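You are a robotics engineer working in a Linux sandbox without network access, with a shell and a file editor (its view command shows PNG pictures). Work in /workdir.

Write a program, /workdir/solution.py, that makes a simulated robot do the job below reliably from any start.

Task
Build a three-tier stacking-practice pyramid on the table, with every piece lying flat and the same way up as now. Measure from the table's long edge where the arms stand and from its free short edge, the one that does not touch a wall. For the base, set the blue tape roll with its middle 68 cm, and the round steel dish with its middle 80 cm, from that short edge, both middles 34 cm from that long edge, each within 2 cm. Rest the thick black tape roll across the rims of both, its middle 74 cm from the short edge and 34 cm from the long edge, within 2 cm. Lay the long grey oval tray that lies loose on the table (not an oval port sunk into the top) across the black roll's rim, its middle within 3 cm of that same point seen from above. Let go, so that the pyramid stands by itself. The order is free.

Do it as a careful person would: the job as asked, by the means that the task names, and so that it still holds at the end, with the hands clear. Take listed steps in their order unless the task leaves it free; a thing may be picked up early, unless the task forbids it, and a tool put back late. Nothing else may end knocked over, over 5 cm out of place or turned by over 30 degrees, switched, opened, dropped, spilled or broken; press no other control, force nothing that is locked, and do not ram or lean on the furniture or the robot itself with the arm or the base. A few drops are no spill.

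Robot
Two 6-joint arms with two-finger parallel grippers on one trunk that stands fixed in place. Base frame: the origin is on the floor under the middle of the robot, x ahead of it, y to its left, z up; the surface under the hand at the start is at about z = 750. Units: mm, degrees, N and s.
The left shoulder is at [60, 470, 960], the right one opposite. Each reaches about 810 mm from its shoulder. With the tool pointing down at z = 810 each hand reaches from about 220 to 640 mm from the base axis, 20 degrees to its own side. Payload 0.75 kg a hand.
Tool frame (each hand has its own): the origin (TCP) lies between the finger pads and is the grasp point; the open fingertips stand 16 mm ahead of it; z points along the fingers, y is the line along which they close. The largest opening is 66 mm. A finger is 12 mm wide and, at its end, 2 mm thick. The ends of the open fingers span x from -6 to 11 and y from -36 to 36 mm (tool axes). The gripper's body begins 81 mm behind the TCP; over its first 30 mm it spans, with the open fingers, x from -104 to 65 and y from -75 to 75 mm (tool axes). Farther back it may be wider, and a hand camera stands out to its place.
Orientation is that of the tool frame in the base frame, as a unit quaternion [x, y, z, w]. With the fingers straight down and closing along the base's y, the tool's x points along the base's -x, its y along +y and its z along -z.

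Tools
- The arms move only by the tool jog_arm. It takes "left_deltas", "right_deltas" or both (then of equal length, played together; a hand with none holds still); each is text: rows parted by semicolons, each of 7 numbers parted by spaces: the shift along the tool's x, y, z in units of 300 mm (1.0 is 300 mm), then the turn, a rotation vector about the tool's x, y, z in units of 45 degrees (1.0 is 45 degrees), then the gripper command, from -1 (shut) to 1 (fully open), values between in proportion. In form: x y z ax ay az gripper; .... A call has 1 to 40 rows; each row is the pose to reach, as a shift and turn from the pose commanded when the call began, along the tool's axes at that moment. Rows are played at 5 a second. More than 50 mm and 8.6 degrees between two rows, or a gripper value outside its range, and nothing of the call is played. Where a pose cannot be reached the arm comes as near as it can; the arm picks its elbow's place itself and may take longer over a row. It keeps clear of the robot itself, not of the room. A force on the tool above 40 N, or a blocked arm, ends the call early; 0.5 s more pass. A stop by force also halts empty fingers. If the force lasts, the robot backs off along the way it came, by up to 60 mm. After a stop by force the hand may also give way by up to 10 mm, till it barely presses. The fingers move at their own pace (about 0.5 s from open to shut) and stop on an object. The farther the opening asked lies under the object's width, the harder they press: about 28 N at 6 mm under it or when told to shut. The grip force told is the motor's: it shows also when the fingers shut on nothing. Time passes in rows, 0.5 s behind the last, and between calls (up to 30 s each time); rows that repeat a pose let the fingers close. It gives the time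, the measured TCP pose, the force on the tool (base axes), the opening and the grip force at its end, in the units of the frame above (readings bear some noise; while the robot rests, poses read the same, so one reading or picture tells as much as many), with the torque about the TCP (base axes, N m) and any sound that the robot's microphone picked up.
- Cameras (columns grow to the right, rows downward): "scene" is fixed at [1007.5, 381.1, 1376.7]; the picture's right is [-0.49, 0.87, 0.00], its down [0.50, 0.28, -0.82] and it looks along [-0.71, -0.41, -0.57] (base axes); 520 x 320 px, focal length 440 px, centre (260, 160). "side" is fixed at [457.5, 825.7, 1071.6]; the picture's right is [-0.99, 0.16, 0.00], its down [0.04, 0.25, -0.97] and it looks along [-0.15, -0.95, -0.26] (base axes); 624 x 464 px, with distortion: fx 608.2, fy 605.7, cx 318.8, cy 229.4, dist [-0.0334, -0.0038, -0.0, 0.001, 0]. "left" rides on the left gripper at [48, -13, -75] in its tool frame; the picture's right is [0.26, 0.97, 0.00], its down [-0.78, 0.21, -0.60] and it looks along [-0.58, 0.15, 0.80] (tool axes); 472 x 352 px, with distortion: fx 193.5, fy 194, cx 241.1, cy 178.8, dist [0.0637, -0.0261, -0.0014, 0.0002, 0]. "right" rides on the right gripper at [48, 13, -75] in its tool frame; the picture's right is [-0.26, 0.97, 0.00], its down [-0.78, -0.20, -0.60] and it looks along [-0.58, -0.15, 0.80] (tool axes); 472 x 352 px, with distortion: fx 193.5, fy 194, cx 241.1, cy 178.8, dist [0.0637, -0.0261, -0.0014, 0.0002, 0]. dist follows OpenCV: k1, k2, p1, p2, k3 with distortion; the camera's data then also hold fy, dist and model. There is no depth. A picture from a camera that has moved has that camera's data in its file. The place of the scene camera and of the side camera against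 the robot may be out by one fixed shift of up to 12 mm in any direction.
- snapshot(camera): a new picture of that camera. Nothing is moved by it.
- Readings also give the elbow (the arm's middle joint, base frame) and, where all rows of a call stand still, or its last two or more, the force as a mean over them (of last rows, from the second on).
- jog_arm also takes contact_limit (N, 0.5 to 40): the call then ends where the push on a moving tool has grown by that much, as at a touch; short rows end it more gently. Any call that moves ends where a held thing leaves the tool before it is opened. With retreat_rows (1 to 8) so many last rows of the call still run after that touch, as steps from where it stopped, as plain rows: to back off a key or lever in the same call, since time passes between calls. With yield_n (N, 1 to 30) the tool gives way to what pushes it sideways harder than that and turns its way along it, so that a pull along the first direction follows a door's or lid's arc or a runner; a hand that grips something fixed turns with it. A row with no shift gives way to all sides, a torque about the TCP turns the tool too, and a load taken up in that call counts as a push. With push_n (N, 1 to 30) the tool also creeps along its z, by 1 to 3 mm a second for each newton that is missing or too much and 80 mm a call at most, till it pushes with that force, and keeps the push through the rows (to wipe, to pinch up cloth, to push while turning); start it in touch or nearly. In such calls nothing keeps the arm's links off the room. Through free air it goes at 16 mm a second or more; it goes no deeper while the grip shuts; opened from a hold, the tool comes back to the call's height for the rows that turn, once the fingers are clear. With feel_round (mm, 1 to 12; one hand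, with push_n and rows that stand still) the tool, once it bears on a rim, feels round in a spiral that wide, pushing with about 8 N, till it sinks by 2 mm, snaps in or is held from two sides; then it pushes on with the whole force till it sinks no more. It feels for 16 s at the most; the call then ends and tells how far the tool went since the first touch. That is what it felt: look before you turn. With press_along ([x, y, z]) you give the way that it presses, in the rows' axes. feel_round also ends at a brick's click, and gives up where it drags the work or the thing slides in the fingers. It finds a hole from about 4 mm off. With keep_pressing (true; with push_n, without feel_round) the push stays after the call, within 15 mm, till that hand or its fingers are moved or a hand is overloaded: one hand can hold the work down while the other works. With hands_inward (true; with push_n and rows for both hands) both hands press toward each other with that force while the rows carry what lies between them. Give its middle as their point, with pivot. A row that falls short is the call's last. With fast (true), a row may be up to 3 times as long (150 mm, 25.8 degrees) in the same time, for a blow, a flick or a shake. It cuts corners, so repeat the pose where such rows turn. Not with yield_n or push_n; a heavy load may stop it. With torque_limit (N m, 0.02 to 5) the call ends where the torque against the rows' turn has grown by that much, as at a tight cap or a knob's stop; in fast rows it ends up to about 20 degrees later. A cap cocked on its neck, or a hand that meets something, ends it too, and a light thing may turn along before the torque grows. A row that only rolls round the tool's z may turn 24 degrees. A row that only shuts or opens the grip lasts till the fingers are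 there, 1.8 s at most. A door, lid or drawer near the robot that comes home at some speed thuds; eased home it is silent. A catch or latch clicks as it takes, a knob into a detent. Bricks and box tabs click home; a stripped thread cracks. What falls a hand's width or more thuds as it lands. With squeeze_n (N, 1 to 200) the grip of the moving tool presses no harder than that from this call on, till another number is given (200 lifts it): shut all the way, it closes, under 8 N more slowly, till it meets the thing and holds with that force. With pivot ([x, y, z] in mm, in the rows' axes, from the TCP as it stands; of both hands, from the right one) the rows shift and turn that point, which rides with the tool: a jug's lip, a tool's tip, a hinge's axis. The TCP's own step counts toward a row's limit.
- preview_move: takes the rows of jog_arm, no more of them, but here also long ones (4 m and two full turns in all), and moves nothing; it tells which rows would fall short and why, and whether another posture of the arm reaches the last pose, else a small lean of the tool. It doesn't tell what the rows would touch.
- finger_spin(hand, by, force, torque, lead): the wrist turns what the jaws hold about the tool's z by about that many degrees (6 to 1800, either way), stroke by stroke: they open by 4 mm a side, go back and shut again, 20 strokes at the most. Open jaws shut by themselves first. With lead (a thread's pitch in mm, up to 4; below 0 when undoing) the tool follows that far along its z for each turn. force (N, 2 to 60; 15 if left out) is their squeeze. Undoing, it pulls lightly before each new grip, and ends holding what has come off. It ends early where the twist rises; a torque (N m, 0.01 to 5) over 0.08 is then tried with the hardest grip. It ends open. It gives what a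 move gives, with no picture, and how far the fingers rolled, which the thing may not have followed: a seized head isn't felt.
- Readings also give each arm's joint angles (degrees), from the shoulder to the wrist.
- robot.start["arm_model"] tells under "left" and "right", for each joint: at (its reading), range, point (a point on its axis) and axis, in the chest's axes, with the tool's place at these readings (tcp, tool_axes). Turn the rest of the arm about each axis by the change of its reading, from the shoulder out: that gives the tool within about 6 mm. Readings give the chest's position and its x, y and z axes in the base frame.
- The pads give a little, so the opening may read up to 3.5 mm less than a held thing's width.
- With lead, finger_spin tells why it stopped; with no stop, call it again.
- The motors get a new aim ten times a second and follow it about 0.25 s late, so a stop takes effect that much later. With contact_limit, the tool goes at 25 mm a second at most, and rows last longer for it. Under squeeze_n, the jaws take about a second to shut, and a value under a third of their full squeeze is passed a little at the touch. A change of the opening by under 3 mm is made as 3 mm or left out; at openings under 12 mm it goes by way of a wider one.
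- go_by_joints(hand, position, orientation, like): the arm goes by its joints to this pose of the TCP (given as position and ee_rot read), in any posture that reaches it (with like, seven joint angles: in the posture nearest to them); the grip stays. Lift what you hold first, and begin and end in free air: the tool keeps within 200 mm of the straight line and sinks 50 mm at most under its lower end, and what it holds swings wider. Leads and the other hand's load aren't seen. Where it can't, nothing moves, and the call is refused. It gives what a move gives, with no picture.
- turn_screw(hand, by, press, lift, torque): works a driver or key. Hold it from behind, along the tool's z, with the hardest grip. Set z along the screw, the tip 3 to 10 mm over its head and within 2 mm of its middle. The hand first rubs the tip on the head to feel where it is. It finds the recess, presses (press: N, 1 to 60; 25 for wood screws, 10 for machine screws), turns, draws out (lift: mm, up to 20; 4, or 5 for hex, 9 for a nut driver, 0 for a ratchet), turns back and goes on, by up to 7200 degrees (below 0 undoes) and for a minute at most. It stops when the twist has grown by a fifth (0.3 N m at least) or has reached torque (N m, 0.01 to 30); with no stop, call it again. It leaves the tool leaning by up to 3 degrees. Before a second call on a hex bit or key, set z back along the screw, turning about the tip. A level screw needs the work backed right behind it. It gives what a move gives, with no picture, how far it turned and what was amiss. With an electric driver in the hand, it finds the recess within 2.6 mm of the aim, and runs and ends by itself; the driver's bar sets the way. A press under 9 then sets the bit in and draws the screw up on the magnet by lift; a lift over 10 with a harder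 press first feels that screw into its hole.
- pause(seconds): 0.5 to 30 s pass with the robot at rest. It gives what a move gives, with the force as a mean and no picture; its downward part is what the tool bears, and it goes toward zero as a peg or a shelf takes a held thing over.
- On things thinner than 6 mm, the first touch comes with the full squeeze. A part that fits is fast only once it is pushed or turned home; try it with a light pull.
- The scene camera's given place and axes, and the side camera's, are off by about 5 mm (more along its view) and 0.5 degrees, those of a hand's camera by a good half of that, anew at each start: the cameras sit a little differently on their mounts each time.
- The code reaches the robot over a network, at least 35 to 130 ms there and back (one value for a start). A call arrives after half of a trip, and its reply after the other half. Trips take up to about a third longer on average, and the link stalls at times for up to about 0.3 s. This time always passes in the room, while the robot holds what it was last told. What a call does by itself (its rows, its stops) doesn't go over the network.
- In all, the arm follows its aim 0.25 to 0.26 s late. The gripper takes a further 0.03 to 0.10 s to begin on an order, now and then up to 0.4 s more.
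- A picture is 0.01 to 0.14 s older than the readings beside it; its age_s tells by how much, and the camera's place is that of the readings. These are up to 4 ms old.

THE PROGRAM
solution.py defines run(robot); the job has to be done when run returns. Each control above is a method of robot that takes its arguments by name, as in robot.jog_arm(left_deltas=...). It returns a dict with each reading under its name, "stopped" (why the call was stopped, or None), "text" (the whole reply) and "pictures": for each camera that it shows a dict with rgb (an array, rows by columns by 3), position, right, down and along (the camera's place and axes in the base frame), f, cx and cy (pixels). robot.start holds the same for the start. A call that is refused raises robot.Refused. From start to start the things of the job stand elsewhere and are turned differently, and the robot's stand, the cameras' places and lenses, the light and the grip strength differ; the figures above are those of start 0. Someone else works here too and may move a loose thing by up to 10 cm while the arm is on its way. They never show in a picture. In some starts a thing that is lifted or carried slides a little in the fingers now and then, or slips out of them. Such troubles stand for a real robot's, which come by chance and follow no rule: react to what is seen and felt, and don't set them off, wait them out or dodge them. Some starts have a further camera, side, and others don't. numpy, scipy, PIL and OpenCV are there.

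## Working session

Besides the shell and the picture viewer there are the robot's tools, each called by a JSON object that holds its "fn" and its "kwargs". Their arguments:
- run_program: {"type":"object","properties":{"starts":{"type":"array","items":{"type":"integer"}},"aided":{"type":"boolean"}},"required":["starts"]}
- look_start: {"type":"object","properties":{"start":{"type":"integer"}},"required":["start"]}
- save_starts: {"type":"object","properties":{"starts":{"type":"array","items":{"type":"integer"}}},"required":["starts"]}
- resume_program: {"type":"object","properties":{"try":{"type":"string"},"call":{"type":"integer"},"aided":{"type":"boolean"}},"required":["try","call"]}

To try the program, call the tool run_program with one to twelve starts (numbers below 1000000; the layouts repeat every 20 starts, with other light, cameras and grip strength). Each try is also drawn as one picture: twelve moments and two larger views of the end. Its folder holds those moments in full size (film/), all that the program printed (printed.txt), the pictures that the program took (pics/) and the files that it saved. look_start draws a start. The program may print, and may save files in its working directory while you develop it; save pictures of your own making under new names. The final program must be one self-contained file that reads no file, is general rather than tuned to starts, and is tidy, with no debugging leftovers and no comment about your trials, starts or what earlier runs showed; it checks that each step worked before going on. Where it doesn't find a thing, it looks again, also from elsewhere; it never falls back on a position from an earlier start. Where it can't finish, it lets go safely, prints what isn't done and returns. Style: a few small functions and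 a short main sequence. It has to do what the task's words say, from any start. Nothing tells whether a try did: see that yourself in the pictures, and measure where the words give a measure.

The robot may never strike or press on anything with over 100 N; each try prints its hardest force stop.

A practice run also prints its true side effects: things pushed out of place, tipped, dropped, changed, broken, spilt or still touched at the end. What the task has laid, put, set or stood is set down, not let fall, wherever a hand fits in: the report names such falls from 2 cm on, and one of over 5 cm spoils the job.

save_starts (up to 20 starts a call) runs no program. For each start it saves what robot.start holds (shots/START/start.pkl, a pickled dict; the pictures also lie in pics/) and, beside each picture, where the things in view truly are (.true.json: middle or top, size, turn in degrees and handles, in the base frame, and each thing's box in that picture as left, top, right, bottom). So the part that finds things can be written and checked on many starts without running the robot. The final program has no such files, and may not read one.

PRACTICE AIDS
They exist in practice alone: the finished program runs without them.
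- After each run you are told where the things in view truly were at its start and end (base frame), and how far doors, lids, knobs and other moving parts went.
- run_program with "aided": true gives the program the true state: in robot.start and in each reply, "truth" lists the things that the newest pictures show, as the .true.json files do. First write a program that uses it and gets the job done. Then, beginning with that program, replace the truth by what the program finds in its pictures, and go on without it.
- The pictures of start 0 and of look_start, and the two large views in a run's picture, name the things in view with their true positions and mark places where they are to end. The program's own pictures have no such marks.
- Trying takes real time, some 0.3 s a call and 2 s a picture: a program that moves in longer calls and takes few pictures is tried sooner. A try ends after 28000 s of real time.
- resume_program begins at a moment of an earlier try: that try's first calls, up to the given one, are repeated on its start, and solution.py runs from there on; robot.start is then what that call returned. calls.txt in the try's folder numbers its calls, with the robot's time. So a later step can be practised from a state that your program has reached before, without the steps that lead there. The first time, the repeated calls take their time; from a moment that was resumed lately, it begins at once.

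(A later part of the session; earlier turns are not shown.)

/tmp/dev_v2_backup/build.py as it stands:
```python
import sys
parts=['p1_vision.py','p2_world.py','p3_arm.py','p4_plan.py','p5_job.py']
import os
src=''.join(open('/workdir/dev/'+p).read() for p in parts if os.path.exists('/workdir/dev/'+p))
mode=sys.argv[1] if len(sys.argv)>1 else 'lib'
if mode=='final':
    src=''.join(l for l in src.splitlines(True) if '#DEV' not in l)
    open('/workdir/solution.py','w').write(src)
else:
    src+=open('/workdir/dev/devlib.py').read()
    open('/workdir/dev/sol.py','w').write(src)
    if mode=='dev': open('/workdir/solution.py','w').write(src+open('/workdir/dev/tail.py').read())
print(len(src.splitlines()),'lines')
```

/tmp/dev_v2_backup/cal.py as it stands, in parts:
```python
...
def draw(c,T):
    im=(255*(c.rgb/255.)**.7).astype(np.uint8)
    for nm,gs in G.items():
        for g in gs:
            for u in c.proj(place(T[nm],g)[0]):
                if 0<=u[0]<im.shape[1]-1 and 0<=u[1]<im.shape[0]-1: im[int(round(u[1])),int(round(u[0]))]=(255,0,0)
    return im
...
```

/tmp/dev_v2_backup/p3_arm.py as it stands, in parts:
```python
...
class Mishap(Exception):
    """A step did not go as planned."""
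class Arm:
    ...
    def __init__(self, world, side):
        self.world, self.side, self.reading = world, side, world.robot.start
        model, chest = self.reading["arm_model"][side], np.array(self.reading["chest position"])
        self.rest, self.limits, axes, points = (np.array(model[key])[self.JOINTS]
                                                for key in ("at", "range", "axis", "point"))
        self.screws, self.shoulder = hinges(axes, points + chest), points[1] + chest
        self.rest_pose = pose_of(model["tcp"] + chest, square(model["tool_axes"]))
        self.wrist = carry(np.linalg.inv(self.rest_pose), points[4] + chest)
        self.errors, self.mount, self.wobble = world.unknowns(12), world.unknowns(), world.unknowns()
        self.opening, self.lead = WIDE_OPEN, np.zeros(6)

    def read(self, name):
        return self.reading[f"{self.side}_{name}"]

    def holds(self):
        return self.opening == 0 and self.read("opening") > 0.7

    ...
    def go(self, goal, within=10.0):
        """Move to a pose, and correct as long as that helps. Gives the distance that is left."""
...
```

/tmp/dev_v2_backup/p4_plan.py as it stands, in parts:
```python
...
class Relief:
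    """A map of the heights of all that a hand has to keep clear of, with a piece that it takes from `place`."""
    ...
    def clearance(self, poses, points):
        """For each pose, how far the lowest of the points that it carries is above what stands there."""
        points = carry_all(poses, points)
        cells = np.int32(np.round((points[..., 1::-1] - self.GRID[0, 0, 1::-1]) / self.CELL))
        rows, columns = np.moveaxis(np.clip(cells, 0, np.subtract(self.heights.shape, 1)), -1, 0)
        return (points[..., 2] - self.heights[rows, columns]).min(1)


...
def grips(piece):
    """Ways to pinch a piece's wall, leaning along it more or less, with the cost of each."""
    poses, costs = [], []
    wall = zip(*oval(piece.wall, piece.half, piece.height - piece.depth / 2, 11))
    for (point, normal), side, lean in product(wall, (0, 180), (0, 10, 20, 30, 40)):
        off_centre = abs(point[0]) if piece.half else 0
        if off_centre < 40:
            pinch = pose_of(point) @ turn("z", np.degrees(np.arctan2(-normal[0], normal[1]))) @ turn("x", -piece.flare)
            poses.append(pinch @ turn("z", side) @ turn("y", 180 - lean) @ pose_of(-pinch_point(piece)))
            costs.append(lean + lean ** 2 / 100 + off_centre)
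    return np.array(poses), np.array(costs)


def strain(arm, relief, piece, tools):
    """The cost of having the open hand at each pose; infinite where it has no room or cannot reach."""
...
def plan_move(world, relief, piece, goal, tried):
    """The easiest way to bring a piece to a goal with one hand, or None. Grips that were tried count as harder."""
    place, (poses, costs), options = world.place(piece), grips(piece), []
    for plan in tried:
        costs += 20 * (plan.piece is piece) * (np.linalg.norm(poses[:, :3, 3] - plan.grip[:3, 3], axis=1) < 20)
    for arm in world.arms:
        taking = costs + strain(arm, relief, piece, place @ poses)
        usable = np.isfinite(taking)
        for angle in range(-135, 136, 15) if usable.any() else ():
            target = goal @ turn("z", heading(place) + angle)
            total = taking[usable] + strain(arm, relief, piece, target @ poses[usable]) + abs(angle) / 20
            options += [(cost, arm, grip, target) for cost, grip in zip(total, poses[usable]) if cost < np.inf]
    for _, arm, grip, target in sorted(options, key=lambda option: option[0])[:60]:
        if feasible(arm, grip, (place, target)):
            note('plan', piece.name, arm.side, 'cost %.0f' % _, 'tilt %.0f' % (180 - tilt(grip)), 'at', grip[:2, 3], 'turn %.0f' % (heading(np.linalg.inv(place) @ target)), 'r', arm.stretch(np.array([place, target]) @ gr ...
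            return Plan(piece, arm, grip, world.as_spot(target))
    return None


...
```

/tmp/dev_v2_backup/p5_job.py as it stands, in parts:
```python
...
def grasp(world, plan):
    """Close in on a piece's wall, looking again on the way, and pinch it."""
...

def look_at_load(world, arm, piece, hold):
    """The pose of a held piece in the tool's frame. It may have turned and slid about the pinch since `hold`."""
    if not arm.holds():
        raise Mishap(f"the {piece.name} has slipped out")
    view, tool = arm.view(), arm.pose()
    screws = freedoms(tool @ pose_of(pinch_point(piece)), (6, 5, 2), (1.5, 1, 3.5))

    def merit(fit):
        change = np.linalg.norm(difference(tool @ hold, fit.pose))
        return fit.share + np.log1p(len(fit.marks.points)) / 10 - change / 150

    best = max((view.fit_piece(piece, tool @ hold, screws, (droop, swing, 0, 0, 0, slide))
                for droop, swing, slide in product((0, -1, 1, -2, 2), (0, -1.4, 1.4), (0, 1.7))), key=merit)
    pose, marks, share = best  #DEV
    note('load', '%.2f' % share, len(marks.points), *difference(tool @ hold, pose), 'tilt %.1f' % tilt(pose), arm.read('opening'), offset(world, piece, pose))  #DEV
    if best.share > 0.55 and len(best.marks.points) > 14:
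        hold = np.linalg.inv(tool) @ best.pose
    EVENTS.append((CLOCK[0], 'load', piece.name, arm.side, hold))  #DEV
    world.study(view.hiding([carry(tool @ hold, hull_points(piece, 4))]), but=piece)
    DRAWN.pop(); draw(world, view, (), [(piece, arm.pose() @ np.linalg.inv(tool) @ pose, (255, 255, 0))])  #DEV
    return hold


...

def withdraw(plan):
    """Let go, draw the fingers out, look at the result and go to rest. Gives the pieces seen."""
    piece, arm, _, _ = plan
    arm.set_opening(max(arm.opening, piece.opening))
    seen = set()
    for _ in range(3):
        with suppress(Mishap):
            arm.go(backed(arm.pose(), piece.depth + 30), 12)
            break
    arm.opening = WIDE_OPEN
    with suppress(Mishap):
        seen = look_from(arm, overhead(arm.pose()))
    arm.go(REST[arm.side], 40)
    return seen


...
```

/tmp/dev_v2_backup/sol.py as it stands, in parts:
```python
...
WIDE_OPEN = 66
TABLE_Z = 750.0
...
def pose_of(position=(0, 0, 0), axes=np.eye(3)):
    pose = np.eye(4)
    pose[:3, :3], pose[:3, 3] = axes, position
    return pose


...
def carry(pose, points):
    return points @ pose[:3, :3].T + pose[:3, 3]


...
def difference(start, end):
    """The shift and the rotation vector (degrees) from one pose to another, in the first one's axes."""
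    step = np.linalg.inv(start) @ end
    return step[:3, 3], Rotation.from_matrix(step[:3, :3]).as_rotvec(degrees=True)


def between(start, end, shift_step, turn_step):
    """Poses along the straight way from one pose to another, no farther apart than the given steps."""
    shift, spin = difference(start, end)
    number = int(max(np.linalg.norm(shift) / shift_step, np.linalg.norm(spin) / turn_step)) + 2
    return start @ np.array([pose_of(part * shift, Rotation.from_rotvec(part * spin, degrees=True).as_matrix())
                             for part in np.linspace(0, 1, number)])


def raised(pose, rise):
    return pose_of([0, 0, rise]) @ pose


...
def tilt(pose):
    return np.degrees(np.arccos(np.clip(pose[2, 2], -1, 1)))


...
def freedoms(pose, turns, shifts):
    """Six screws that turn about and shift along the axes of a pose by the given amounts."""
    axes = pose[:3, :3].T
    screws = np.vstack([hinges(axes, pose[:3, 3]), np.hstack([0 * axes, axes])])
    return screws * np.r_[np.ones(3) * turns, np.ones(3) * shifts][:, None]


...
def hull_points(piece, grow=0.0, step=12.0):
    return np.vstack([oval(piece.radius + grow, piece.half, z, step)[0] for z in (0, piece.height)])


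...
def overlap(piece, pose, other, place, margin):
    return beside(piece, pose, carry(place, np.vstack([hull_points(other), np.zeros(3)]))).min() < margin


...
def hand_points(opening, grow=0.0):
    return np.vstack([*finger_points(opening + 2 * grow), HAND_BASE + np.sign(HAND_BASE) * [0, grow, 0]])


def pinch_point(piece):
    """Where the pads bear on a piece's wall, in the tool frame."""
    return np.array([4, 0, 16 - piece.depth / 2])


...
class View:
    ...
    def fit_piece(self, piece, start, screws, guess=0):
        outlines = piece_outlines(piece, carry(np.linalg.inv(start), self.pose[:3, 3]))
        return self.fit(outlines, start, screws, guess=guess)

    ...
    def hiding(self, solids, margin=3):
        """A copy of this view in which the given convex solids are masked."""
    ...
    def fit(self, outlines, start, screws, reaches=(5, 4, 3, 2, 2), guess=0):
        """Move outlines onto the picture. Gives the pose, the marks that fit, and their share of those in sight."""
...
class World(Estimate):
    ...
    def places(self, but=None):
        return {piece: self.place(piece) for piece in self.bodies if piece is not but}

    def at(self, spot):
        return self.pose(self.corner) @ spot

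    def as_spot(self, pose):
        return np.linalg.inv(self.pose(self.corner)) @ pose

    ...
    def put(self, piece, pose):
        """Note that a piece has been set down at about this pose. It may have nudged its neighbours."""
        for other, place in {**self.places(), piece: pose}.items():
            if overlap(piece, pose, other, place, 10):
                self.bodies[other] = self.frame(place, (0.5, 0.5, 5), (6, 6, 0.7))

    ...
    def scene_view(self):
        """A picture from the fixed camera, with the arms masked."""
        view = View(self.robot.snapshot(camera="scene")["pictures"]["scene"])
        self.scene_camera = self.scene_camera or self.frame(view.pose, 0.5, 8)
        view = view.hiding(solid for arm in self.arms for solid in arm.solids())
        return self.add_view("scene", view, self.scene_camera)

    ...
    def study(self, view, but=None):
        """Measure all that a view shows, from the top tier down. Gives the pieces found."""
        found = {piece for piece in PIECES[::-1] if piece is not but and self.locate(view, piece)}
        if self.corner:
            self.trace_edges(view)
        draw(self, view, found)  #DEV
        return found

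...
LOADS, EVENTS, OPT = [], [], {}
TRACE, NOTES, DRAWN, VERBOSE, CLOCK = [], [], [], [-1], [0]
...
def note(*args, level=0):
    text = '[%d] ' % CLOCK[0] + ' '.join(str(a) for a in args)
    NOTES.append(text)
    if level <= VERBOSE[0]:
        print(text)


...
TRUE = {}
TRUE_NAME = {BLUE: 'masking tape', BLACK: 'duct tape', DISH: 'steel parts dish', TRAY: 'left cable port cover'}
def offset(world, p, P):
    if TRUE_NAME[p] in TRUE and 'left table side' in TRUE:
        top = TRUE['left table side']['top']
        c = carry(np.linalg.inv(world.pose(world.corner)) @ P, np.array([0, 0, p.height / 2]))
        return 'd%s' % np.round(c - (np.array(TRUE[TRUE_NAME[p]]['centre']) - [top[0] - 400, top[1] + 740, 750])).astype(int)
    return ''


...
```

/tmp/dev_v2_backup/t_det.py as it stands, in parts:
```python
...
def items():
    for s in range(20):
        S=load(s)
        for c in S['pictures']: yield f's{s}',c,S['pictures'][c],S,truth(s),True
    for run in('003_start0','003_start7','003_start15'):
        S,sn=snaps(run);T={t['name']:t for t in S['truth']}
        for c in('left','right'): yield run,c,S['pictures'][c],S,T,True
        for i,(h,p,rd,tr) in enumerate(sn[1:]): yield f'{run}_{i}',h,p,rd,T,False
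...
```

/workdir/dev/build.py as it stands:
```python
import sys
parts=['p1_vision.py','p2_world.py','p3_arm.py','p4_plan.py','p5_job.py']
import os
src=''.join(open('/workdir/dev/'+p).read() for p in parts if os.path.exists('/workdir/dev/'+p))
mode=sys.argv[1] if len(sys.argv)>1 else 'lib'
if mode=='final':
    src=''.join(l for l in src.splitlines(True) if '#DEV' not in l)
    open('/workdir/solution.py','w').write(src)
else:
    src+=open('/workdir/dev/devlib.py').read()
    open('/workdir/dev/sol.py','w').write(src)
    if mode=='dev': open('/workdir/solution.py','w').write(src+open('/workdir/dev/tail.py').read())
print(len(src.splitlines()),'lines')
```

```bash
cd /workdir/dev && python - <<'E'
import re
def sub(path, old, new):
    s=open(path).read(); assert s.count(old)==1,(path,old,s.count(old)); open(path,'w').write(s.replace(old,new))

sub('p4_plan.py','''        if off_centre < 40:
''','''        if off_centre < 15:  # held farther from its middle, a long piece swings about the pinch
''')
sub('p4_plan.py','''    for plan in tried:
        costs += 20 * (plan.piece is piece) * (np.linalg.norm(poses[:, :3, 3] - plan.grip[:3, 3], axis=1) < 20)
    for arm in world.arms:
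        taking = costs + strain(arm, relief, piece, place @ poses)
''','''    for arm in world.arms:
        repeats = sum(np.linalg.norm(poses[:, :3, 3] - plan.grip[:3, 3], axis=1) < 20
                      for plan in tried if plan.piece is piece and plan.arm is arm)
        taking = costs + 20 * repeats + strain(arm, relief, piece, place @ poses)
''')
sub('p3_arm.py','''        self.opening, self.lead = WIDE_OPEN, np.zeros(6)
''','''        self.opening, self.lead = WIDE_OPEN, np.zeros(6)
        self.hold = np.eye(4)  # the pose of a held piece in the tool's frame
''')
s=open('p5_job.py').read()
a=s.index('def look_at_load'); b=s.index('def withdraw')
new='''def study_past_load(world, view, arm, piece):
    world.study(view.hiding([carry(arm.pose() @ arm.hold, hull_points(piece, 4))]), but=piece)


def look_at_load(world, arm, piece):
    """Measure how a held piece sits in the fingers: it may have turned and slid about the pinch."""
    if not arm.holds():
        raise Mishap(f"the {piece.name} has slipped out")
    view, tool = arm.view(), arm.pose()
    expected, screws = tool @ arm.hold, freedoms(tool @ pose_of(pinch_point(piece)), (6, 5, 2), (1.5, 1, 3.5))

    def merit(fit):
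        change = np.linalg.norm(difference(expected, fit.pose))
        return fit.share + np.log1p(len(fit.marks.points)) / 10 - change / 150

    best = max((view.fit_piece(piece, expected, screws, (droop, swing, 0, 0, 0, slide))
                for droop, swing, slide in product((0, -1, 1, -2, 2), (0, -1.4, 1.4), (0, 1.7))), key=merit)
    pose, marks, share = best  #DEV
    note('load', '%.2f' % share, len(marks.points), *difference(expected, pose), 'tilt %.1f' % tilt(pose), arm.read('opening'), offset(world, piece, pose), 'truetilt', TRUE.get(TRUE_NAME[piece], {}).get('tilt'), TRUE.get(TRUE_NAME[piece], {}).get('foot_top_z'))  #DEV
    if best.share > 0.55 and len(best.marks.points) > 14:
        arm.hold = np.linalg.inv(tool) @ best.pose
    EVENTS.append((CLOCK[0], 'load', piece.name, arm.side, arm.hold))  #DEV
    study_past_load(world, view, arm, piece)
    DRAWN.pop(); draw(world, view, (), [(piece, arm.pose() @ np.linalg.inv(tool) @ pose, (255, 255, 0))])  #DEV


def carry_over(world, relief, plan):
    """Bring the load above its spot in short legs, with a look at it before each, as low as the way allows."""
    piece, arm, _, spot = plan
    headroom = 30 + piece.half / 5
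    for _ in range(12):
        look_at_load(world, arm, piece)
        start, target = arm.pose() @ arm.hold, world.at(spot)
        way = between(start, raised(target, start[2, 3] - target[2, 3]), 10, 5) @ np.linalg.inv(arm.hold)
        leg = np.array_split(way, len(way) // 13 + 1)[0]
        points = np.vstack([carry(arm.hold, hull_points(piece, 12)), hand_points(20)])
        rise = max(headroom - relief.clearance(leg, points).min(), 0)
        if rise > 5:
            arm.go(raised(arm.pose(), rise), 8)
        arm.go(raised(leg[-1], rise), 8)
        note('carried at %.0f' % (start[2, 3] + rise - TABLE_Z))  #DEV
        if len(leg) == len(way):
            return
    raise Mishap(f"the {arm.side} hand does not get there")


def check_site(world, piece, target, before):
    """Make sure that no piece has left or entered the target since all lay as in `before`."""
    nearby = {other for other, place in before.items() if overlap(piece, target, other, place, 0)}
    for other, place in world.places().items():
        if other in nearby and np.linalg.norm(difference(before[other], place)[0]) > 12:
            raise Mishap(f"the {other.name} has moved")
        if other not in nearby and overlap(piece, target, other, place, -3):
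            raise Mishap(f"the {other.name} is in the way")


def deliver(world, relief, plan):
    """Carry the load to its spot and lower it until it stands."""
    piece, arm, _, spot = plan
    before = world.places()
    carry_over(world, relief, plan)
    EVENTS.append((CLOCK[0] + 1, 'site', piece.name, arm.side, arm.hold))  #DEV
    study_past_load(world, world.scene_view(), arm, piece)
    look_at_load(world, arm, piece)
    check_site(world, piece, world.at(spot), before)
    arm.go(raised(world.at(spot), -2.5) @ np.linalg.inv(arm.hold), 2.5)
    EVENTS.append((CLOCK[0], 'put', piece.name, arm.side, spot))  #DEV
    world.put(piece, world.at(spot))


def transfer(world, plan):
    """Take a piece and set it down: at its spot or, failing that, where it was or right below the hand."""
    piece, arm, _, _ = plan
    grasp(world, plan)
    origin = world.place(piece)
    arm.hold = np.linalg.inv(arm.pose()) @ origin
    EVENTS.append((CLOCK[0], 'take', piece.name, arm.side, arm.hold))  #DEV
    del world.bodies[piece]
    arm.go(raised(arm.pose(), 42), 8)
    for spot in (plan.spot, world.as_spot(origin)):
        try:
            deliver(world, Relief(world, piece, origin), plan._replace(spot=spot))
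            return
        except Mishap as mishap:
            if not arm.holds():
                raise
            print(f"Putting the {piece.name} back: {mishap}.")
    gap = Relief(world, piece, origin).clearance(arm.pose()[None], carry(arm.hold, hull_points(piece)))[0]
    arm.go(raised(arm.pose(), -max(gap, 0)), 4)


'''
open('p5_job.py','w').write(s[:a]+new+s[b:])
E
cd .. && python dev/build.py dev
```

```text
1114 lines
```

{"fn": "run_program", "kwargs": {"starts": [5126,201,327,205,41,3117], "aided": true}}

```text
start 5126: the program ran to its end; ended at 187 s after 130 calls; force stops 0; side effects: none; picture: runs/024_start5126/film.png
truly, at the start (base frame, mm): masking tape middle [370.0, 268.0, 762.0], turned -90.0 degrees; left table side top [550.0, 10.0, 750.0], turned -90.0 degrees; steel parts dish middle [532.0, -66.0, 762.0], turned 76.0 degrees; duct tape middle [276.0, 108.0, 774.0], turned 5.0 degrees; left cable port cover middle [218.0, -70.0, 761.0], turned -90.0 degrees
truly, at the end (base frame, mm): masking tape middle [492.0, 72.0, 762.0], turned -93.0 degrees; left table side top [550.0, 10.0, 750.0], turned -90.0 degrees; steel parts dish middle [489.0, -48.0, 762.0], turned 77.0 degrees; duct tape middle [491.0, 14.0, 799.0], turned 4.0 degrees; left cable port cover middle [495.0, 17.0, 834.0], turned -15.0 degrees; slotted screw middle [520.0, 378.0, 787.0], turned to 1080.0 degrees (shut 0.0, open 1080.0); big cross-head screw middle [520.0, 478.0, 788.0], turned to 1080.0 degrees (shut 0.0, open 1080.0); screw practice block middle [520.0, 428.0, 767.0], turned -90.0 degrees; steel stud plate middle [350.0, 600.0, 762.0], turned -90.0 degrees; battery tester slider middle [525.0, 653.0, 778.0], slid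 to -0.0 (shut 0.0, open 16.0); battery tester middle [550.0, 620.0, 765.0], turned -90.0 degrees
truly, parts that move: slotted screw turns from 0 (shut) to 1080 (open) degrees: 1080 at the start, 1080 to 1080 on the way, 1080 at the end; big cross-head screw turns from 0 (shut) to 1080 (open) degrees: 1080 at the start, 1080 to 1080 on the way, 1080 at the end; battery tester slider slides from 0 (shut) to 16 (open) mm: -0 at the start, -0 to -0 on the way, -0 at the end; test box switch turns from -9 (shut) to 9 (open) degrees: -9 at the start, -9 to -9 on the way, -9 at the end; small cross-head screw turns from 0 (shut) to 1080 (open) degrees: 1080 at the start, 1080 to 1080 on the way, 1080 at the end
The pyramid stands.
calls 130 cpu 10

start 201: the program ran to its end; ended at 190 s after 129 calls; force stops 0; side effects: none; picture: runs/024_start201/film.png
truly, at the start (base frame, mm): masking tape middle [370.0, 113.0, 762.0], turned -80.0 degrees; left table side top [500.0, 60.0, 750.0], turned -90.0 degrees; steel parts dish middle [380.0, -238.0, 762.0], turned -90.0 degrees; duct tape middle [295.0, -40.0, 774.0], turned -94.0 degrees; left cable port cover middle [271.0, -221.0, 761.0], turned -90.0 degrees; screw practice block middle [470.0, 312.0, 767.0], turned -90.0 degrees
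truly, at the end (base frame, mm): masking tape middle [445.0, 119.0, 762.0], turned -79.0 degrees; left table side top [500.0, 60.0, 750.0], turned -90.0 degrees; steel parts dish middle [446.0, 2.0, 762.0], turned -89.0 degrees; duct tape middle [439.0, 57.0, 799.0], turned -89.0 degrees; left cable port cover middle [439.0, 60.0, 834.0], turned -136.0 degrees; screw practice block middle [470.0, 312.0, 767.0], turned -90.0 degrees; right wing nut middle [300.0, 620.0, 771.0], turned -90.0 degrees; steel stud plate middle [300.0, 650.0, 762.0], turned -90.0 degrees; left wing nut middle [300.0, 680.0, 771.0], turned -90.0 degrees; battery tester middle [500.0, 670.0, 765.0], turned -90.0 degrees; battery tester slider middle [475.0, 702.0, 778.0], slid to -0.0 (shut 0.0, open 16.0)
truly, parts that move: left tray link turns from 0 (shut) to 120 (open) degrees: 120 at the start, 120 to 120 on the way, 120 at the end; big cross-head screw turns from 0 (shut) to 1080 (open) degrees: 1080 at the start, 1080 to 1080 on the way, 1080 at the end; battery tester slider slides from 0 (shut) to 16 (open) mm: -0 at the start, -0 to -0 on the way, -0 at the end; test box switch turns from -9 (shut) to 9 (open) degrees: -9 at the start, -9 to -9 on the way, -9 at the end; slotted screw turns from 0 (shut) to 1080 (open) degrees: 1080 at the start, 1080 to 1080 on the way, 1080 at the end
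The pyramid stands.
calls 129 cpu 9

start 327: the program ran to its end; ended at 263 s after 182 calls; force stops 0; side effects: none; picture: runs/024_start327/film.png
truly, at the start (base frame, mm): masking tape middle [480.0, 93.0, 762.0], turned -13.0 degrees; left table side top [650.0, 110.0, 750.0], turned -90.0 degrees; steel parts dish middle [530.0, -178.0, 762.0], turned -90.0 degrees; duct tape middle [314.0, 57.0, 774.0], turned 11.0 degrees; left cable port cover middle [303.0, -189.0, 761.0], turned -90.0 degrees; slotted screw middle [620.0, 322.0, 787.0], turned to 1080.0 degrees (shut 0.0, open 1080.0); small cross-head screw middle [620.0, 372.0, 787.0], turned to 1080.0 degrees (shut 0.0, open 1080.0); screw practice block middle [620.0, 372.0, 767.0], turned -90.0 degrees
truly, at the end (base frame, mm): masking tape middle [595.0, 175.0, 762.0], turned -10.0 degrees; left table side top [650.0, 110.0, 750.0], turned -90.0 degrees; steel parts dish middle [594.0, 56.0, 762.0], turned -35.0 degrees; duct tape middle [590.0, 115.0, 799.0], turned 10.0 degrees; left cable port cover middle [596.0, 120.0, 834.0], turned 170.0 degrees; small cross-head screw middle [620.0, 372.0, 787.0], turned to 1080.0 degrees (shut 0.0, open 1080.0); slotted screw middle [620.0, 322.0, 787.0], turned to 1080.0 degrees (shut 0.0, open 1080.0); screw practice block middle [620.0, 372.0, 767.0], turned -90.0 degrees
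truly, parts that move: slotted screw turns from 0 (shut) to 1080 (open) degrees: 1080 at the start, 1080 to 1080 on the way, 1080 at the end; small cross-head screw turns from 0 (shut) to 1080 (open) degrees: 1080 at the start, 1080 to 1080 on the way, 1080 at the end; big cross-head screw turns from 0 (shut) to 1080 (open) degrees: 1080 at the start, 1080 to 1080 on the way, 1080 at the end; battery tester slider slides from 0 (shut) to 16 (open) mm: -0 at the start, -0 to -0 on the way, -0 at the end
The pyramid stands.
calls 182 cpu 14

start 205: the program ran to its end; ended at 193 s after 134 calls; force stops 0; side effects: none; picture: runs/024_start205/film.png
truly, at the start (base frame, mm): masking tape middle [260.0, 240.0, 762.0], turned -90.0 degrees; left table side top [550.0, 60.0, 750.0], turned -90.0 degrees; steel parts dish middle [418.0, -134.0, 762.0], turned 75.0 degrees; duct tape middle [245.0, 51.0, 774.0], turned -107.0 degrees; left cable port cover middle [281.0, -208.0, 761.0], turned -90.0 degrees; screw practice block middle [410.0, 400.0, 767.0], turned -90.0 degrees; big cross-head screw middle [410.0, 450.0, 788.0], turned to 1080.0 degrees (shut 0.0, open 1080.0)
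truly, at the end (base frame, mm): masking tape middle [492.0, 124.0, 762.0], turned -89.0 degrees; left table side top [550.0, 60.0, 750.0], turned -90.0 degrees; steel parts dish middle [490.0, 2.0, 762.0], turned 64.0 degrees; duct tape middle [489.0, 63.0, 799.0], turned -76.0 degrees; left cable port cover middle [492.0, 59.0, 834.0], turned -151.0 degrees; screw practice block middle [410.0, 400.0, 767.0], turned -90.0 degrees; right wing nut middle [350.0, 620.0, 771.0], turned -90.0 degrees; steel stud plate middle [350.0, 650.0, 762.0], turned -90.0 degrees; left wing nut middle [350.0, 680.0, 771.0], turned -90.0 degrees
truly, parts that move: big cross-head screw turns from 0 (shut) to 1080 (open) degrees: 1080 at the start, 1080 to 1080 on the way, 1080 at the end; slotted screw turns from 0 (shut) to 1080 (open) degrees: 1080 at the start, 1080 to 1080 on the way, 1080 at the end; small cross-head screw turns from 0 (shut) to 1080 (open) degrees: 1080 at the start, 1080 to 1080 on the way, 1080 at the end; battery tester slider slides from 0 (shut) to 16 (open) mm: -0 at the start, -0 to -0 on the way, -0 at the end
The pyramid stands.
calls 134 cpu 10

start 41: the program ran to its end; ended at 190 s after 131 calls; force stops 0; side effects: none; picture: runs/024_start41/film.png
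truly, at the start (base frame, mm): masking tape middle [370.0, 113.0, 762.0], turned -80.0 degrees; left table side top [500.0, 60.0, 750.0], turned -90.0 degrees; steel parts dish middle [380.0, -238.0, 762.0], turned -90.0 degrees; duct tape middle [295.0, -40.0, 774.0], turned -94.0 degrees; left cable port cover middle [271.0, -221.0, 761.0], turned -90.0 degrees; screw practice block middle [470.0, 312.0, 767.0], turned -90.0 degrees
truly, at the end (base frame, mm): masking tape middle [439.0, 120.0, 762.0], turned -80.0 degrees; left table side top [500.0, 60.0, 750.0], turned -90.0 degrees; steel parts dish middle [437.0, -1.0, 762.0], turned -89.0 degrees; duct tape middle [438.0, 59.0, 799.0], turned -94.0 degrees; left cable port cover middle [440.0, 59.0, 834.0], turned -137.0 degrees; big cross-head screw middle [470.0, 362.0, 788.0], turned to 1080.0 degrees (shut 0.0, open 1080.0); screw practice block middle [470.0, 312.0, 767.0], turned -90.0 degrees; right wing nut middle [300.0, 620.0, 771.0], turned -90.0 degrees; steel stud plate middle [300.0, 650.0, 762.0], turned -90.0 degrees; left wing nut middle [300.0, 680.0, 771.0], turned -90.0 degrees; big cross-head screwdriver middle [395.0, -725.0, 760.0], turned -72.0 degrees; left tray link middle [658.0, -607.0, 851.0], turned to 120.0 degrees (shut 0.0, open 120.0); battery tester middle [500.0, 670.0, 765.0], turned -90.0 degrees; battery tester slider middle [475.0, 702.0, 778.0], slid to -0.0 (shut 0.0, open 16.0)
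truly, parts that move: left tray link turns from 0 (shut) to 120 (open) degrees: 120 at the start, 120 to 120 on the way, 120 at the end; big cross-head screw turns from 0 (shut) to 1080 (open) degrees: 1080 at the start, 1080 to 1080 on the way, 1080 at the end; battery tester slider slides from 0 (shut) to 16 (open) mm: -0 at the start, -0 to -0 on the way, -0 at the end; test box switch turns from -9 (shut) to 9 (open) degrees: -9 at the start, -9 to -9 on the way, -9 at the end; slotted screw turns from 0 (shut) to 1080 (open) degrees: 1080 at the start, 1080 to 1080 on the way, 1080 at the end
The pyramid stands.
calls 131 cpu 9

start 3117: the program ran to its end; ended at 211 s after 149 calls; force stops 0; side effects: none; picture: runs/024_start3117/film.png
truly, at the start (base frame, mm): masking tape middle [373.0, 154.0, 762.0], turned -13.0 degrees; left table side top [600.0, -40.0, 750.0], turned -90.0 degrees; steel parts dish middle [425.0, -250.0, 762.0], turned -90.0 degrees; duct tape middle [368.0, -106.0, 774.0], turned -116.0 degrees; left cable port cover middle [230.0, -268.0, 761.0], turned -90.0 degrees; screw practice block middle [515.0, 300.0, 767.0], turned -90.0 degrees
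truly, at the end (base frame, mm): masking tape middle [543.0, 19.0, 762.0], turned -11.0 degrees; left table side top [600.0, -40.0, 750.0], turned -90.0 degrees; steel parts dish middle [543.0, -96.0, 762.0], turned -92.0 degrees; duct tape middle [541.0, -37.0, 799.0], turned -118.0 degrees; left cable port cover middle [541.0, -39.0, 834.0], turned -148.0 degrees; right wing nut middle [400.0, 520.0, 771.0], turned -90.0 degrees; steel stud plate middle [400.0, 550.0, 762.0], turned -90.0 degrees; left wing nut middle [400.0, 580.0, 771.0], turned -90.0 degrees; screw practice block middle [515.0, 300.0, 767.0], turned -90.0 degrees; slotted screw middle [515.0, 250.0, 787.0], turned to 1080.0 degrees (shut 0.0, open 1080.0); battery tester slider middle [575.0, 602.0, 778.0], slid to -0.0 (shut 0.0, open 16.0); battery tester middle [600.0, 570.0, 765.0], turned -90.0 degrees
truly, parts that move: big cross-head screw turns from 0 (shut) to 1080 (open) degrees: 1080 at the start, 1080 to 1080 on the way, 1080 at the end; battery tester slider slides from 0 (shut) to 16 (open) mm: -0 at the start, -0 to -0 on the way, -0 at the end; small cross-head screw turns from 0 (shut) to 1080 (open) degrees: 1080 at the start, 1080 to 1080 on the way, 1080 at the end; slotted screw turns from 0 (shut) to 1080 (open) degrees: 1080 at the start, 1080 to 1080 on the way, 1080 at the end
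Looking again: the right arm was stopped in row 4 (right hand): the held thing left the tool; the commanded pose is now the measured one.
The pyramid stands.
calls 149 cpu 10
```

```bash
cd /workdir && for s in 5126 201 327 205 41 3117; do echo "== $s"; grep -E " plan | load |carried|STOPPED|missing" runs/024_start$s/notes.txt | cut -c1-170 | awk '/ plan /{p=($0~/oval/||S==327||S==3117)} p' S=$s; done
```

```text
== 5126
[102] plan oval tray left cost 60 tilt 11 at [-7.2 26.2] turn 75 r [538.4 580. ] to [492.4  11.8 823. ]
[114] load 1.00 39 [-1.2 -0.6 -3.8] [ 1.5  2.4 -1.7] tilt 3.3 1.7 d[-3  1 -5] truetilt 8 [786.0, 819.0]
[116] carried at 93
[117] load 0.97 39 [-0.3  1.  -0.1] [0.9 0.8 0.1] tilt 3.9 1.7 d[-4 -1 -4] truetilt 9 [840.0, 872.0]
[119] carried at 117
[120] load 1.00 40 [ 1.1 -0.1  1. ] [-0.1 -2.   1.6] tilt 1.7 1.7 d[-4 -3 -3] truetilt 8 [862.0, 897.0]
[121] carried at 117
[123] load 0.92 36 [-0.2  0.3  0.7] [-0.4  0.7  0.3] tilt 1.5 1.7 d[-5 -4 -2] truetilt 6 [863.0, 892.0]
== 201
[100] plan oval tray right cost 52 tilt 30 at [ 2.8 26.2] turn -45 r [282.6 541. ] to [435.6  53.8 823. ]
[110] load 1.00 41 [ 1.2 -1.3 -1.3] [-1.7 -2.4  2.5] tilt 2.4 1.4 d[-1 -2  2] truetilt 10 [785.0, 817.0]
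[112] carried at 48
[113] load 0.96 45 [-1.5  3.5 -6.3] [ 5.9 -0.8 -0.1] tilt 5.9 1.4 d[ 0 -1 -5] truetilt 10 [786.0, 819.0]
[115] carried at 120
[116] load 0.95 42 [0.1 1.2 1.5] [ 0.7  1.  -1. ] tilt 3.8 1.4 d[ 0 -1 -3] truetilt 8 [865.0, 901.0]
[117] carried at 119
[118] load 0.98 45 [-2.5  1.6 -3.7] [ 4.1  1.5 -2. ] tilt 6.5 1.4 d[3 1 1] truetilt 7 [860.0, 894.0]
[119] carried at 121
[121] load 0.94 47 [-0.4 -1.2 -1.5] [-0.4 -0.3  0.6] tilt 0.6 1.4 d[2 2 0] truetilt 1 [868.0, 892.0]
== 327
[28] plan blue tape roll left cost 24 tilt 0 at [-45.4  12.9] turn 0 r [521.1 561.7] to [592.8 177.2 750. ]
[38] load 0.85 70 [0.6 3.2 0.7] [ 2.6 -2.1  1.6] tilt 3.7 15.6 d[-2 -6  1] truetilt 0 [785.0, 811.0]
[39] carried at 36
[40] load 0.86 73 [-0.   1.  -0.7] [0.1 0.1 0.6] tilt 2.0 15.6 d[-2 -6  1] truetilt 2 [776.0, 806.0]
[41] carried at 32
[43] load 0.93 77 [ 0.  -1.3  0.2] [-1.9  0.3 -0.5] tilt 2.3 15.4 d[-1 -6  1] truetilt 6 [776.0, 814.0]
[51] plan steel dish right cost 2 tilt 14 at [-48.2   9.9] turn 0 r [481.6 500.8] to [400. -40. 750.]
[63] load 1.00 67 [-3.   0.6 -5.5] [1.5 7.9 0.1] tilt 8.8 1.9 d[ 1 -4 -5] truetilt 10 [775.0, 817.0]
[65] carried at 40
[66] load 1.00 67 [-0.5  0.1 -0.4] [0.2 0.2 0.1] tilt 5.0 1.9 d[ 2 -4 -4] truetilt 7 [784.0, 820.0]
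[67] carried at 37
[69] load 1.00 66 [-0.7 -0.1  1.3] [-0.3  0.5 -0.1] tilt 1.3 1.9 d[ 1 -5 -1] truetilt 2 [780.0, 809.0]
[76] plan steel dish left cost 44 tilt 14 at [15.6 46.7] turn 60 r [549.4 576.9] to [592.1  57.1 750. ]
[87] load 0.98 42 [ 0.8  4.7 -7. ] [ 8.1 -2.7 -0.3] tilt 9.6 3.0 d[-3 -8 -5] truetilt 11 [770.0, 815.0]
[89] carried at 75
[90] load 1.00 45 [0.8 0.6 0.9] [-0.1  1.2  0.5] tilt 4.8 3.0 d[-1 -7 -3] truetilt 7 [820.0, 858.0]
[91] carried at 74
[93] load 1.00 44 [0.4 1.1 1. ] [0.9 0.  0.1] tilt 1.6 3.0 d[-2 -7 -2] truetilt 3 [817.0, 847.0]
[102] plan black tape roll left cost 41 tilt 20 at [14. 46.] turn -0 r [406.9 559.8] to [592.6 118.9 775. ]
[114] load 1.00 35 [ 3.9  0.2 -1.9] [ 1.9 -0.5  2.7] tilt 2.2 19.0 d[ 0 -6 -2] truetilt 1 [785.0, 835.0]
[116] carried at 76
[117] load 0.85 28 [-1.5  0.   0.9] [-0.2 -1.1 -1.2] tilt 1.4 18.1 d[-3 -8  0] truetilt 4 [819.0, 878.0]
[118] carried at 75
[119] load 0.85 29 [ 5.3  1.4 -5.2] [ 2.9 -4.2  1.8] tilt 5.3 18.1 d[ 1 -7 -5] truetilt 4 [819.0, 879.0]
[120] carried at 70
[122] load 0.70 26 [ 4.3 -1.   2.6] [-2.2 -3.7  1.6] tilt 4.0 18.1 d[ 3 -6 -4] truetilt 5 [815.0, 876.0]
[131] plan oval tray right cost 14 tilt 4 at [-2.5 26.2] turn -105 r [406.5 531.9] to [380.   0. 750.]
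[141] load 1.00 39 [-0.2  3.4 -4.3] [6.9 1.  0.2] tilt 6.7 1.3 d[ 0 -7 -1] truetilt 9 [785.0, 817.0]
[143] carried at 94
[144] load 1.00 40 [-0.2  0.2 -1.3] [ 1.4 -0.2 -0.7] tilt 5.3 1.3 d[ 0 -7  1] truetilt 6 [835.0, 867.0]
[145] carried at 94
[147] load 1.00 39 [-0.4  0.6  0.5] [-0.2  0.4 -0.7] tilt 0.4 1.3 d[ 0 -7  2] truetilt 1 [840.0, 865.0]
[155] plan oval tray left cost 47 tilt 20 at [ -2.  -26.2] turn 0 r [490.5 566.9] to [592.5 120.3 823. ]
[166] load 1.00 35 [ 0.4 -2.1 -6.1] [-4.7 -2.7 -1.6] tilt 6.5 1.3 d[-3 -9 -3] truetilt 9 [779.0, 814.0]
[168] carried at 71
[169] load 1.03 37 [ 0.3  1.4 -1.3] [ 0.8 -1.1 -0.8] tilt 3.9 1.3 d[ -3 -10  -5] truetilt 7 [822.0, 853.0]
[171] carried at 120
[172] load 1.00 37 [ 0.3  1.  -1.1] [ 0.7 -1.  -0.8] tilt 2.8 1.3 d[ -3 -11  -6] truetilt 6 [869.0, 904.0]
[173] carried at 121
[175] load 0.95 35 [ 0.3 -1.   0.3] [-0.8 -0.2  0.1] tilt 1.3 1.3 d[ -3 -11  -6] truetilt 7 [867.0, 908.0]
== 205
[105] plan oval tray right cost 73 tilt 30 at [ 2.8 26.2] turn -60 r [308.2 579.7] to [495.4  59.8 823. ]
[116] load 0.82 23 [-1.4  1.3 -3.8] [ 3.5  0.  -0.9] tilt 4.3 1.5 d[ 1 -1 -1] truetilt 9 [785.0, 816.0]
[118] carried at 47
[119] load 1.00 28 [0.1 1.2 0.7] [ 0.7  0.4 -0.7] tilt 3.7 1.5 d[ 1 -1 -1] truetilt 8 [792.0, 823.0]
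[121] carried at 117
[122] load 1.00 29 [-2.  -1.2 -1.3] [ 1.9  1.4 -2.2] tilt 4.4 1.5 d[ 1  1 -2] truetilt 6 [863.0, 891.0]
[123] carried at 118
[124] load 1.00 30 [ 0.1 -1.3 -0.2] [-0.7 -0.5  0.6] tilt 1.4 1.5 d[ 1  1 -3] truetilt 4 [865.0, 896.0]
[125] carried at 117
[127] load 0.91 30 [ 2.1 -1.6 -1.8] [-1.7 -3.5  3.9] tilt 3.9 1.5 d[ 0  1 -5] truetilt 3 [866.0, 897.0]
== 41
[102] plan oval tray right cost 54 tilt 30 at [ 2.8 26.2] turn -45 r [287.3 547.6] to [433.2  64.1 823. ]
[113] load 1.00 33 [ 1.1 -1.8  1.2] [-2.6 -1.5  1.5] tilt 1.8 1.5 d[ 2 -3  4] truetilt 10 [786.0, 818.0]
[114] carried at 46
[115] load 0.97 37 [-1.4  4.5 -7.9] [ 7.5 -1.9 -0. ] tilt 6.9 1.5 d[ 2  0 -3] truetilt 10 [781.0, 815.0]
[117] carried at 121
[118] load 0.95 38 [0.3 0.6 0.6] [ 0.3  0.1 -0.1] tilt 3.9 1.5 d[ 1  0 -2] truetilt 8 [866.0, 901.0]
[119] carried at 120
[120] load 0.92 35 [ 0.1 -0.2  0.7] [-0.5  0.3 -0.1] tilt 1.3 1.5 d[ 1  0 -2] truetilt 6 [866.0, 900.0]
[121] carried at 120
[123] load 0.97 37 [-0.4 -0.  -0.5] [ 0.5  0.1 -0.5] tilt 0.6 1.5 d[ 1  2 -2] truetilt 5 [865.0, 900.0]
== 3117
[28] plan blue tape roll left cost 50 tilt 30 at [11.5 45.6] turn 0 r [336.1 547.7] to [543.8  24.6 750. ]
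[38] load 0.74 40 [-1.2  1.4  1.6] [ 0.1  1.6 -0.6] tilt 1.4 18.0 d[-2 -1  2] truetilt 0 [792.0, 818.0]
[39] carried at 44
[40] load 0.77 48 [1.3 0.3 0.6] [-0.4 -5.4  0.6] tilt 4.3 17.7 d[-1  0  3] truetilt 5 [782.0, 817.0]
[41] carried at 40
[43] load 0.81 48 [ 2.6 -1.4 -0.1] [-2.  -3.3  0.9] tilt 3.4 17.0 d[-1 -2  2] truetilt 5 [780.0, 817.0]
[51] plan steel dish right cost 6 tilt 14 at [-29.5 -39.4] turn 0 r [340.1 519.2] to [544.8 -92.6 750. ]
[63] load 1.00 48 [ 0.3 -3.5 -8.5] [-5.6  7.4 -2.2] tilt 9.9 2.0 d[-2 -2 -1] truetilt 11 [771.0, 822.0]
[65] carried at 41
[66] load 1.00 49 [0.7 0.9 0. ] [ 0.8 -0.3  0.1] tilt 4.8 2.0 d[-2 -2 -1] truetilt 7 [779.0, 820.0]
[68] carried at 56
[70] load 0.98 48 [-0.8  0.1 -0.9] [-0.7  0.5  0.5] tilt 1.2 2.0 d[-2 -2  0] truetilt 3 [799.0, 830.0]
[78] plan black tape roll right cost 49 tilt 20 at [-46.  14.] turn 0 r [401.7 573.9] to [544.7 -31.8 775. ]
[88] STOPPED stopped in row 4 (right hand): the held thing left the tool; the commanded pose is now the measured one [-2.2, -3.4, -2.1]
[94] plan black tape roll right cost 50 tilt 30 at [ 13.6 -46.1] turn 0 r [373.  546.2] to [545.8 -32.5 775. ]
[105] load 1.00 26 [1.2 0.8 0.4] [ 1.3 -1.  -0.1] tilt 1.2 19.0 d[ 1 -1 -1] truetilt 0 [789.0, 837.0]
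[107] carried at 55
[108] load 0.96 24 [-0.7 -0.2  0.8] [-0.3 -0.3  0.2] tilt 0.4 19.0 d[ 0 -2  0] truetilt 1 [803.0, 854.0]
[109] carried at 56
[111] load 0.97 29 [ 0.6  0.4 -2.1] [ 0.5 -0.2  0.5] tilt 0.7 19.0 d[1 0 0] truetilt 2 [800.0, 852.0]
[119] plan oval tray right cost 56 tilt 30 at [ 2.8 26.2] turn -60 r [239.7 549.5] to [546.6 -32.9 823. ]
[130] load 1.00 35 [-1.6  1.5 -1.4] [ 3.4  2.1 -2.5] tilt 5.2 1.7 d[ 1 -1  0] truetilt 9 [788.0, 820.0]
[132] carried at 95
[133] load 1.00 36 [-0. -0. -0.] [ 0.3 -0.4 -0.4] tilt 3.4 1.7 d[ 1 -2  1] truetilt 8 [835.0, 867.0]
[134] carried at 91
[135] load 1.00 36 [-0.   0.4 -0.6] [0.4 0.  0.3] tilt 2.3 1.7 d[ 2 -3  1] truetilt 7 [833.0, 865.0]
[137] carried at 116
[138] load 0.97 36 [-0.  -1.3 -0.6] [-0.8 -0.6  0.5] tilt 0.3 1.7 d[ 1 -2  0] truetilt 6 [857.0, 891.0]
[139] carried at 117
[141] load 0.97 35 [-0.1  0.4 -0.4] [ 0.7  0.1 -0.2] tilt 0.9 1.7 d[ 2 -3  0] truetilt 6 [861.0, 894.0]
```

```bash
cd /workdir && python - <<'E'
p='dev/p5_job.py'; s=open(p).read()
s=s.replace("    headroom = 30 + piece.half / 5\n","    headroom = 30 + piece.half / 5  # more for a long piece, whose ends may dip\n")
s=s.replace('''def study_past_load(world, view, arm, piece):
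''','''def study_past_load(world, view, arm, piece):
    """Measure what a view shows beside the piece that a hand holds."""
''')
open(p,'w').write(s)
E
python dev/build.py final && cp solution.py dev/final_v3.py && awk 'length>120' solution.py; grep -n "DEV\|note(\|truth\|open(" solution.py; python -c "import solution"; python -m pyflakes solution.py 2>&1 | head; diff dev/final_v2.py solution.py | head -170; rm -rf __pycache__
```

```text
1046 lines
python3.13: No module named pyflakes
593a594
>         self.hold = np.eye(4)  # the pose of a held piece in the tool's frame
748c749
<         if off_centre < 40:
---
>         if off_centre < 15:  # held farther from its middle, a long piece swings about the pinch
782,783d782
<     for plan in tried:
<         costs += 20 * (plan.piece is piece) * (np.linalg.norm(poses[:, :3, 3] - plan.grip[:3, 3], axis=1) < 20)
785c784,786
<         taking = costs + strain(arm, relief, piece, place @ poses)
---
>         repeats = sum(np.linalg.norm(poses[:, :3, 3] - plan.grip[:3, 3], axis=1) < 20
>                       for plan in tried if plan.piece is piece and plan.arm is arm)
>         taking = costs + 20 * repeats + strain(arm, relief, piece, place @ poses)
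919,920c920,926
< def look_at_load(world, arm, piece, hold):
<     """The pose of a held piece in the tool's frame. It may have turned and slid about the pinch since `hold`."""
---
> def study_past_load(world, view, arm, piece):
>     """Measure what a view shows beside the piece that a hand holds."""
>     world.study(view.hiding([carry(arm.pose() @ arm.hold, hull_points(piece, 4))]), but=piece)
> 
> 
> def look_at_load(world, arm, piece):
>     """Measure how a held piece sits in the fingers: it may have turned and slid about the pinch."""
924c930
<     screws = freedoms(tool @ pose_of(pinch_point(piece)), (6, 5, 2), (1.5, 1, 3.5))
---
>     expected, screws = tool @ arm.hold, freedoms(tool @ pose_of(pinch_point(piece)), (6, 5, 2), (1.5, 1, 3.5))
927c933
<         change = np.linalg.norm(difference(tool @ hold, fit.pose))
---
>         change = np.linalg.norm(difference(expected, fit.pose))
930c936
<     best = max((view.fit_piece(piece, tool @ hold, screws, (droop, swing, 0, 0, 0, slide))
---
>     best = max((view.fit_piece(piece, expected, screws, (droop, swing, 0, 0, 0, slide))
933,956c939,964
<         hold = np.linalg.inv(tool) @ best.pose
<     world.study(view.hiding([carry(tool @ hold, hull_points(piece, 4))]), but=piece)
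<     return hold
< 
< 
< def carry_over(relief, arm, piece, hold, target):
<     """Bring the load above its target in short legs, and keep it as low as the things on the way allow."""
<     start = arm.pose() @ hold
<     way = between(start, raised(target, start[2, 3] - target[2, 3]), 10, 5) @ np.linalg.inv(hold)
<     points = np.vstack([carry(hold, hull_points(piece, 12)), hand_points(20)])
<     rises = np.maximum.accumulate(np.maximum(30 - relief.clearance(way, points), 0))
<     risen = 0
<     for leg in np.array_split(np.arange(len(way)), len(way) // 10 + 1):
<         rise = rises[leg[-1]]
<         if rise > risen + 5:
<             arm.go(raised(arm.pose(), rise - risen), 8)
<         arm.go(raised(way[leg[-1]], rise), 8)
<         risen = rise
< 
< 
< def check_site(world, arm, piece, hold, target):
<     """Make sure that nothing at the target has been moved while the load was on its way."""
<     nearby = {other: place for other, place in world.places().items() if overlap(piece, target, other, place, 0)}
<     world.study(world.scene_view().hiding([carry(arm.pose() @ hold, hull_points(piece, 4))]), but=piece)
---
>         arm.hold = np.linalg.inv(tool) @ best.pose
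>     study_past_load(world, view, arm, piece)
> 
> 
> def carry_over(world, relief, plan):
>     """Bring the load above its spot in short legs, with a look at it before each, as low as the way allows."""
>     piece, arm, _, spot = plan
>     headroom = 30 + piece.half / 5  # more for a long piece, whose ends may dip
>     for _ in range(12):
>         look_at_load(world, arm, piece)
>         start, target = arm.pose() @ arm.hold, world.at(spot)
>         way = between(start, raised(target, start[2, 3] - target[2, 3]), 10, 5) @ np.linalg.inv(arm.hold)
>         leg = np.array_split(way, len(way) // 13 + 1)[0]
>         points = np.vstack([carry(arm.hold, hull_points(piece, 12)), hand_points(20)])
>         rise = max(headroom - relief.clearance(leg, points).min(), 0)
>         if rise > 5:
>             arm.go(raised(arm.pose(), rise), 8)
>         arm.go(raised(leg[-1], rise), 8)
>         if len(leg) == len(way):
>             return
>     raise Mishap(f"the {arm.side} hand does not get there")
> 
> 
> def check_site(world, piece, target, before):
>     """Make sure that no piece has left or entered the target since all lay as in `before`."""
>     nearby = {other for other, place in before.items() if overlap(piece, target, other, place, 0)}
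958c966
<         if other in nearby and np.linalg.norm(difference(nearby[other], place)[0]) > 12:
---
>         if other in nearby and np.linalg.norm(difference(before[other], place)[0]) > 12:
964c972
< def deliver(world, relief, plan, hold):
---
> def deliver(world, relief, plan):
967,971c975,980
<     hold = look_at_load(world, arm, piece, hold)
<     carry_over(relief, arm, piece, hold, world.at(spot))
<     check_site(world, arm, piece, hold, world.at(spot))
<     hold = look_at_load(world, arm, piece, hold)
<     arm.go(raised(world.at(spot), -2.5) @ np.linalg.inv(hold), 2.5)
---
>     before = world.places()
>     carry_over(world, relief, plan)
>     study_past_load(world, world.scene_view(), arm, piece)
>     look_at_load(world, arm, piece)
>     check_site(world, piece, world.at(spot), before)
>     arm.go(raised(world.at(spot), -2.5) @ np.linalg.inv(arm.hold), 2.5)
980c989
<     hold = np.linalg.inv(arm.pose()) @ origin
---
>     arm.hold = np.linalg.inv(arm.pose()) @ origin
985c994
<             deliver(world, Relief(world, piece, origin), plan._replace(spot=spot), hold)
---
>             deliver(world, Relief(world, piece, origin), plan._replace(spot=spot))
991c1000
<     gap = Relief(world, piece, origin).clearance(arm.pose()[None], carry(hold, hull_points(piece)))[0]
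---
>     gap = Relief(world, piece, origin).clearance(arm.pose()[None], carry(arm.hold, hull_points(piece)))[0]
```

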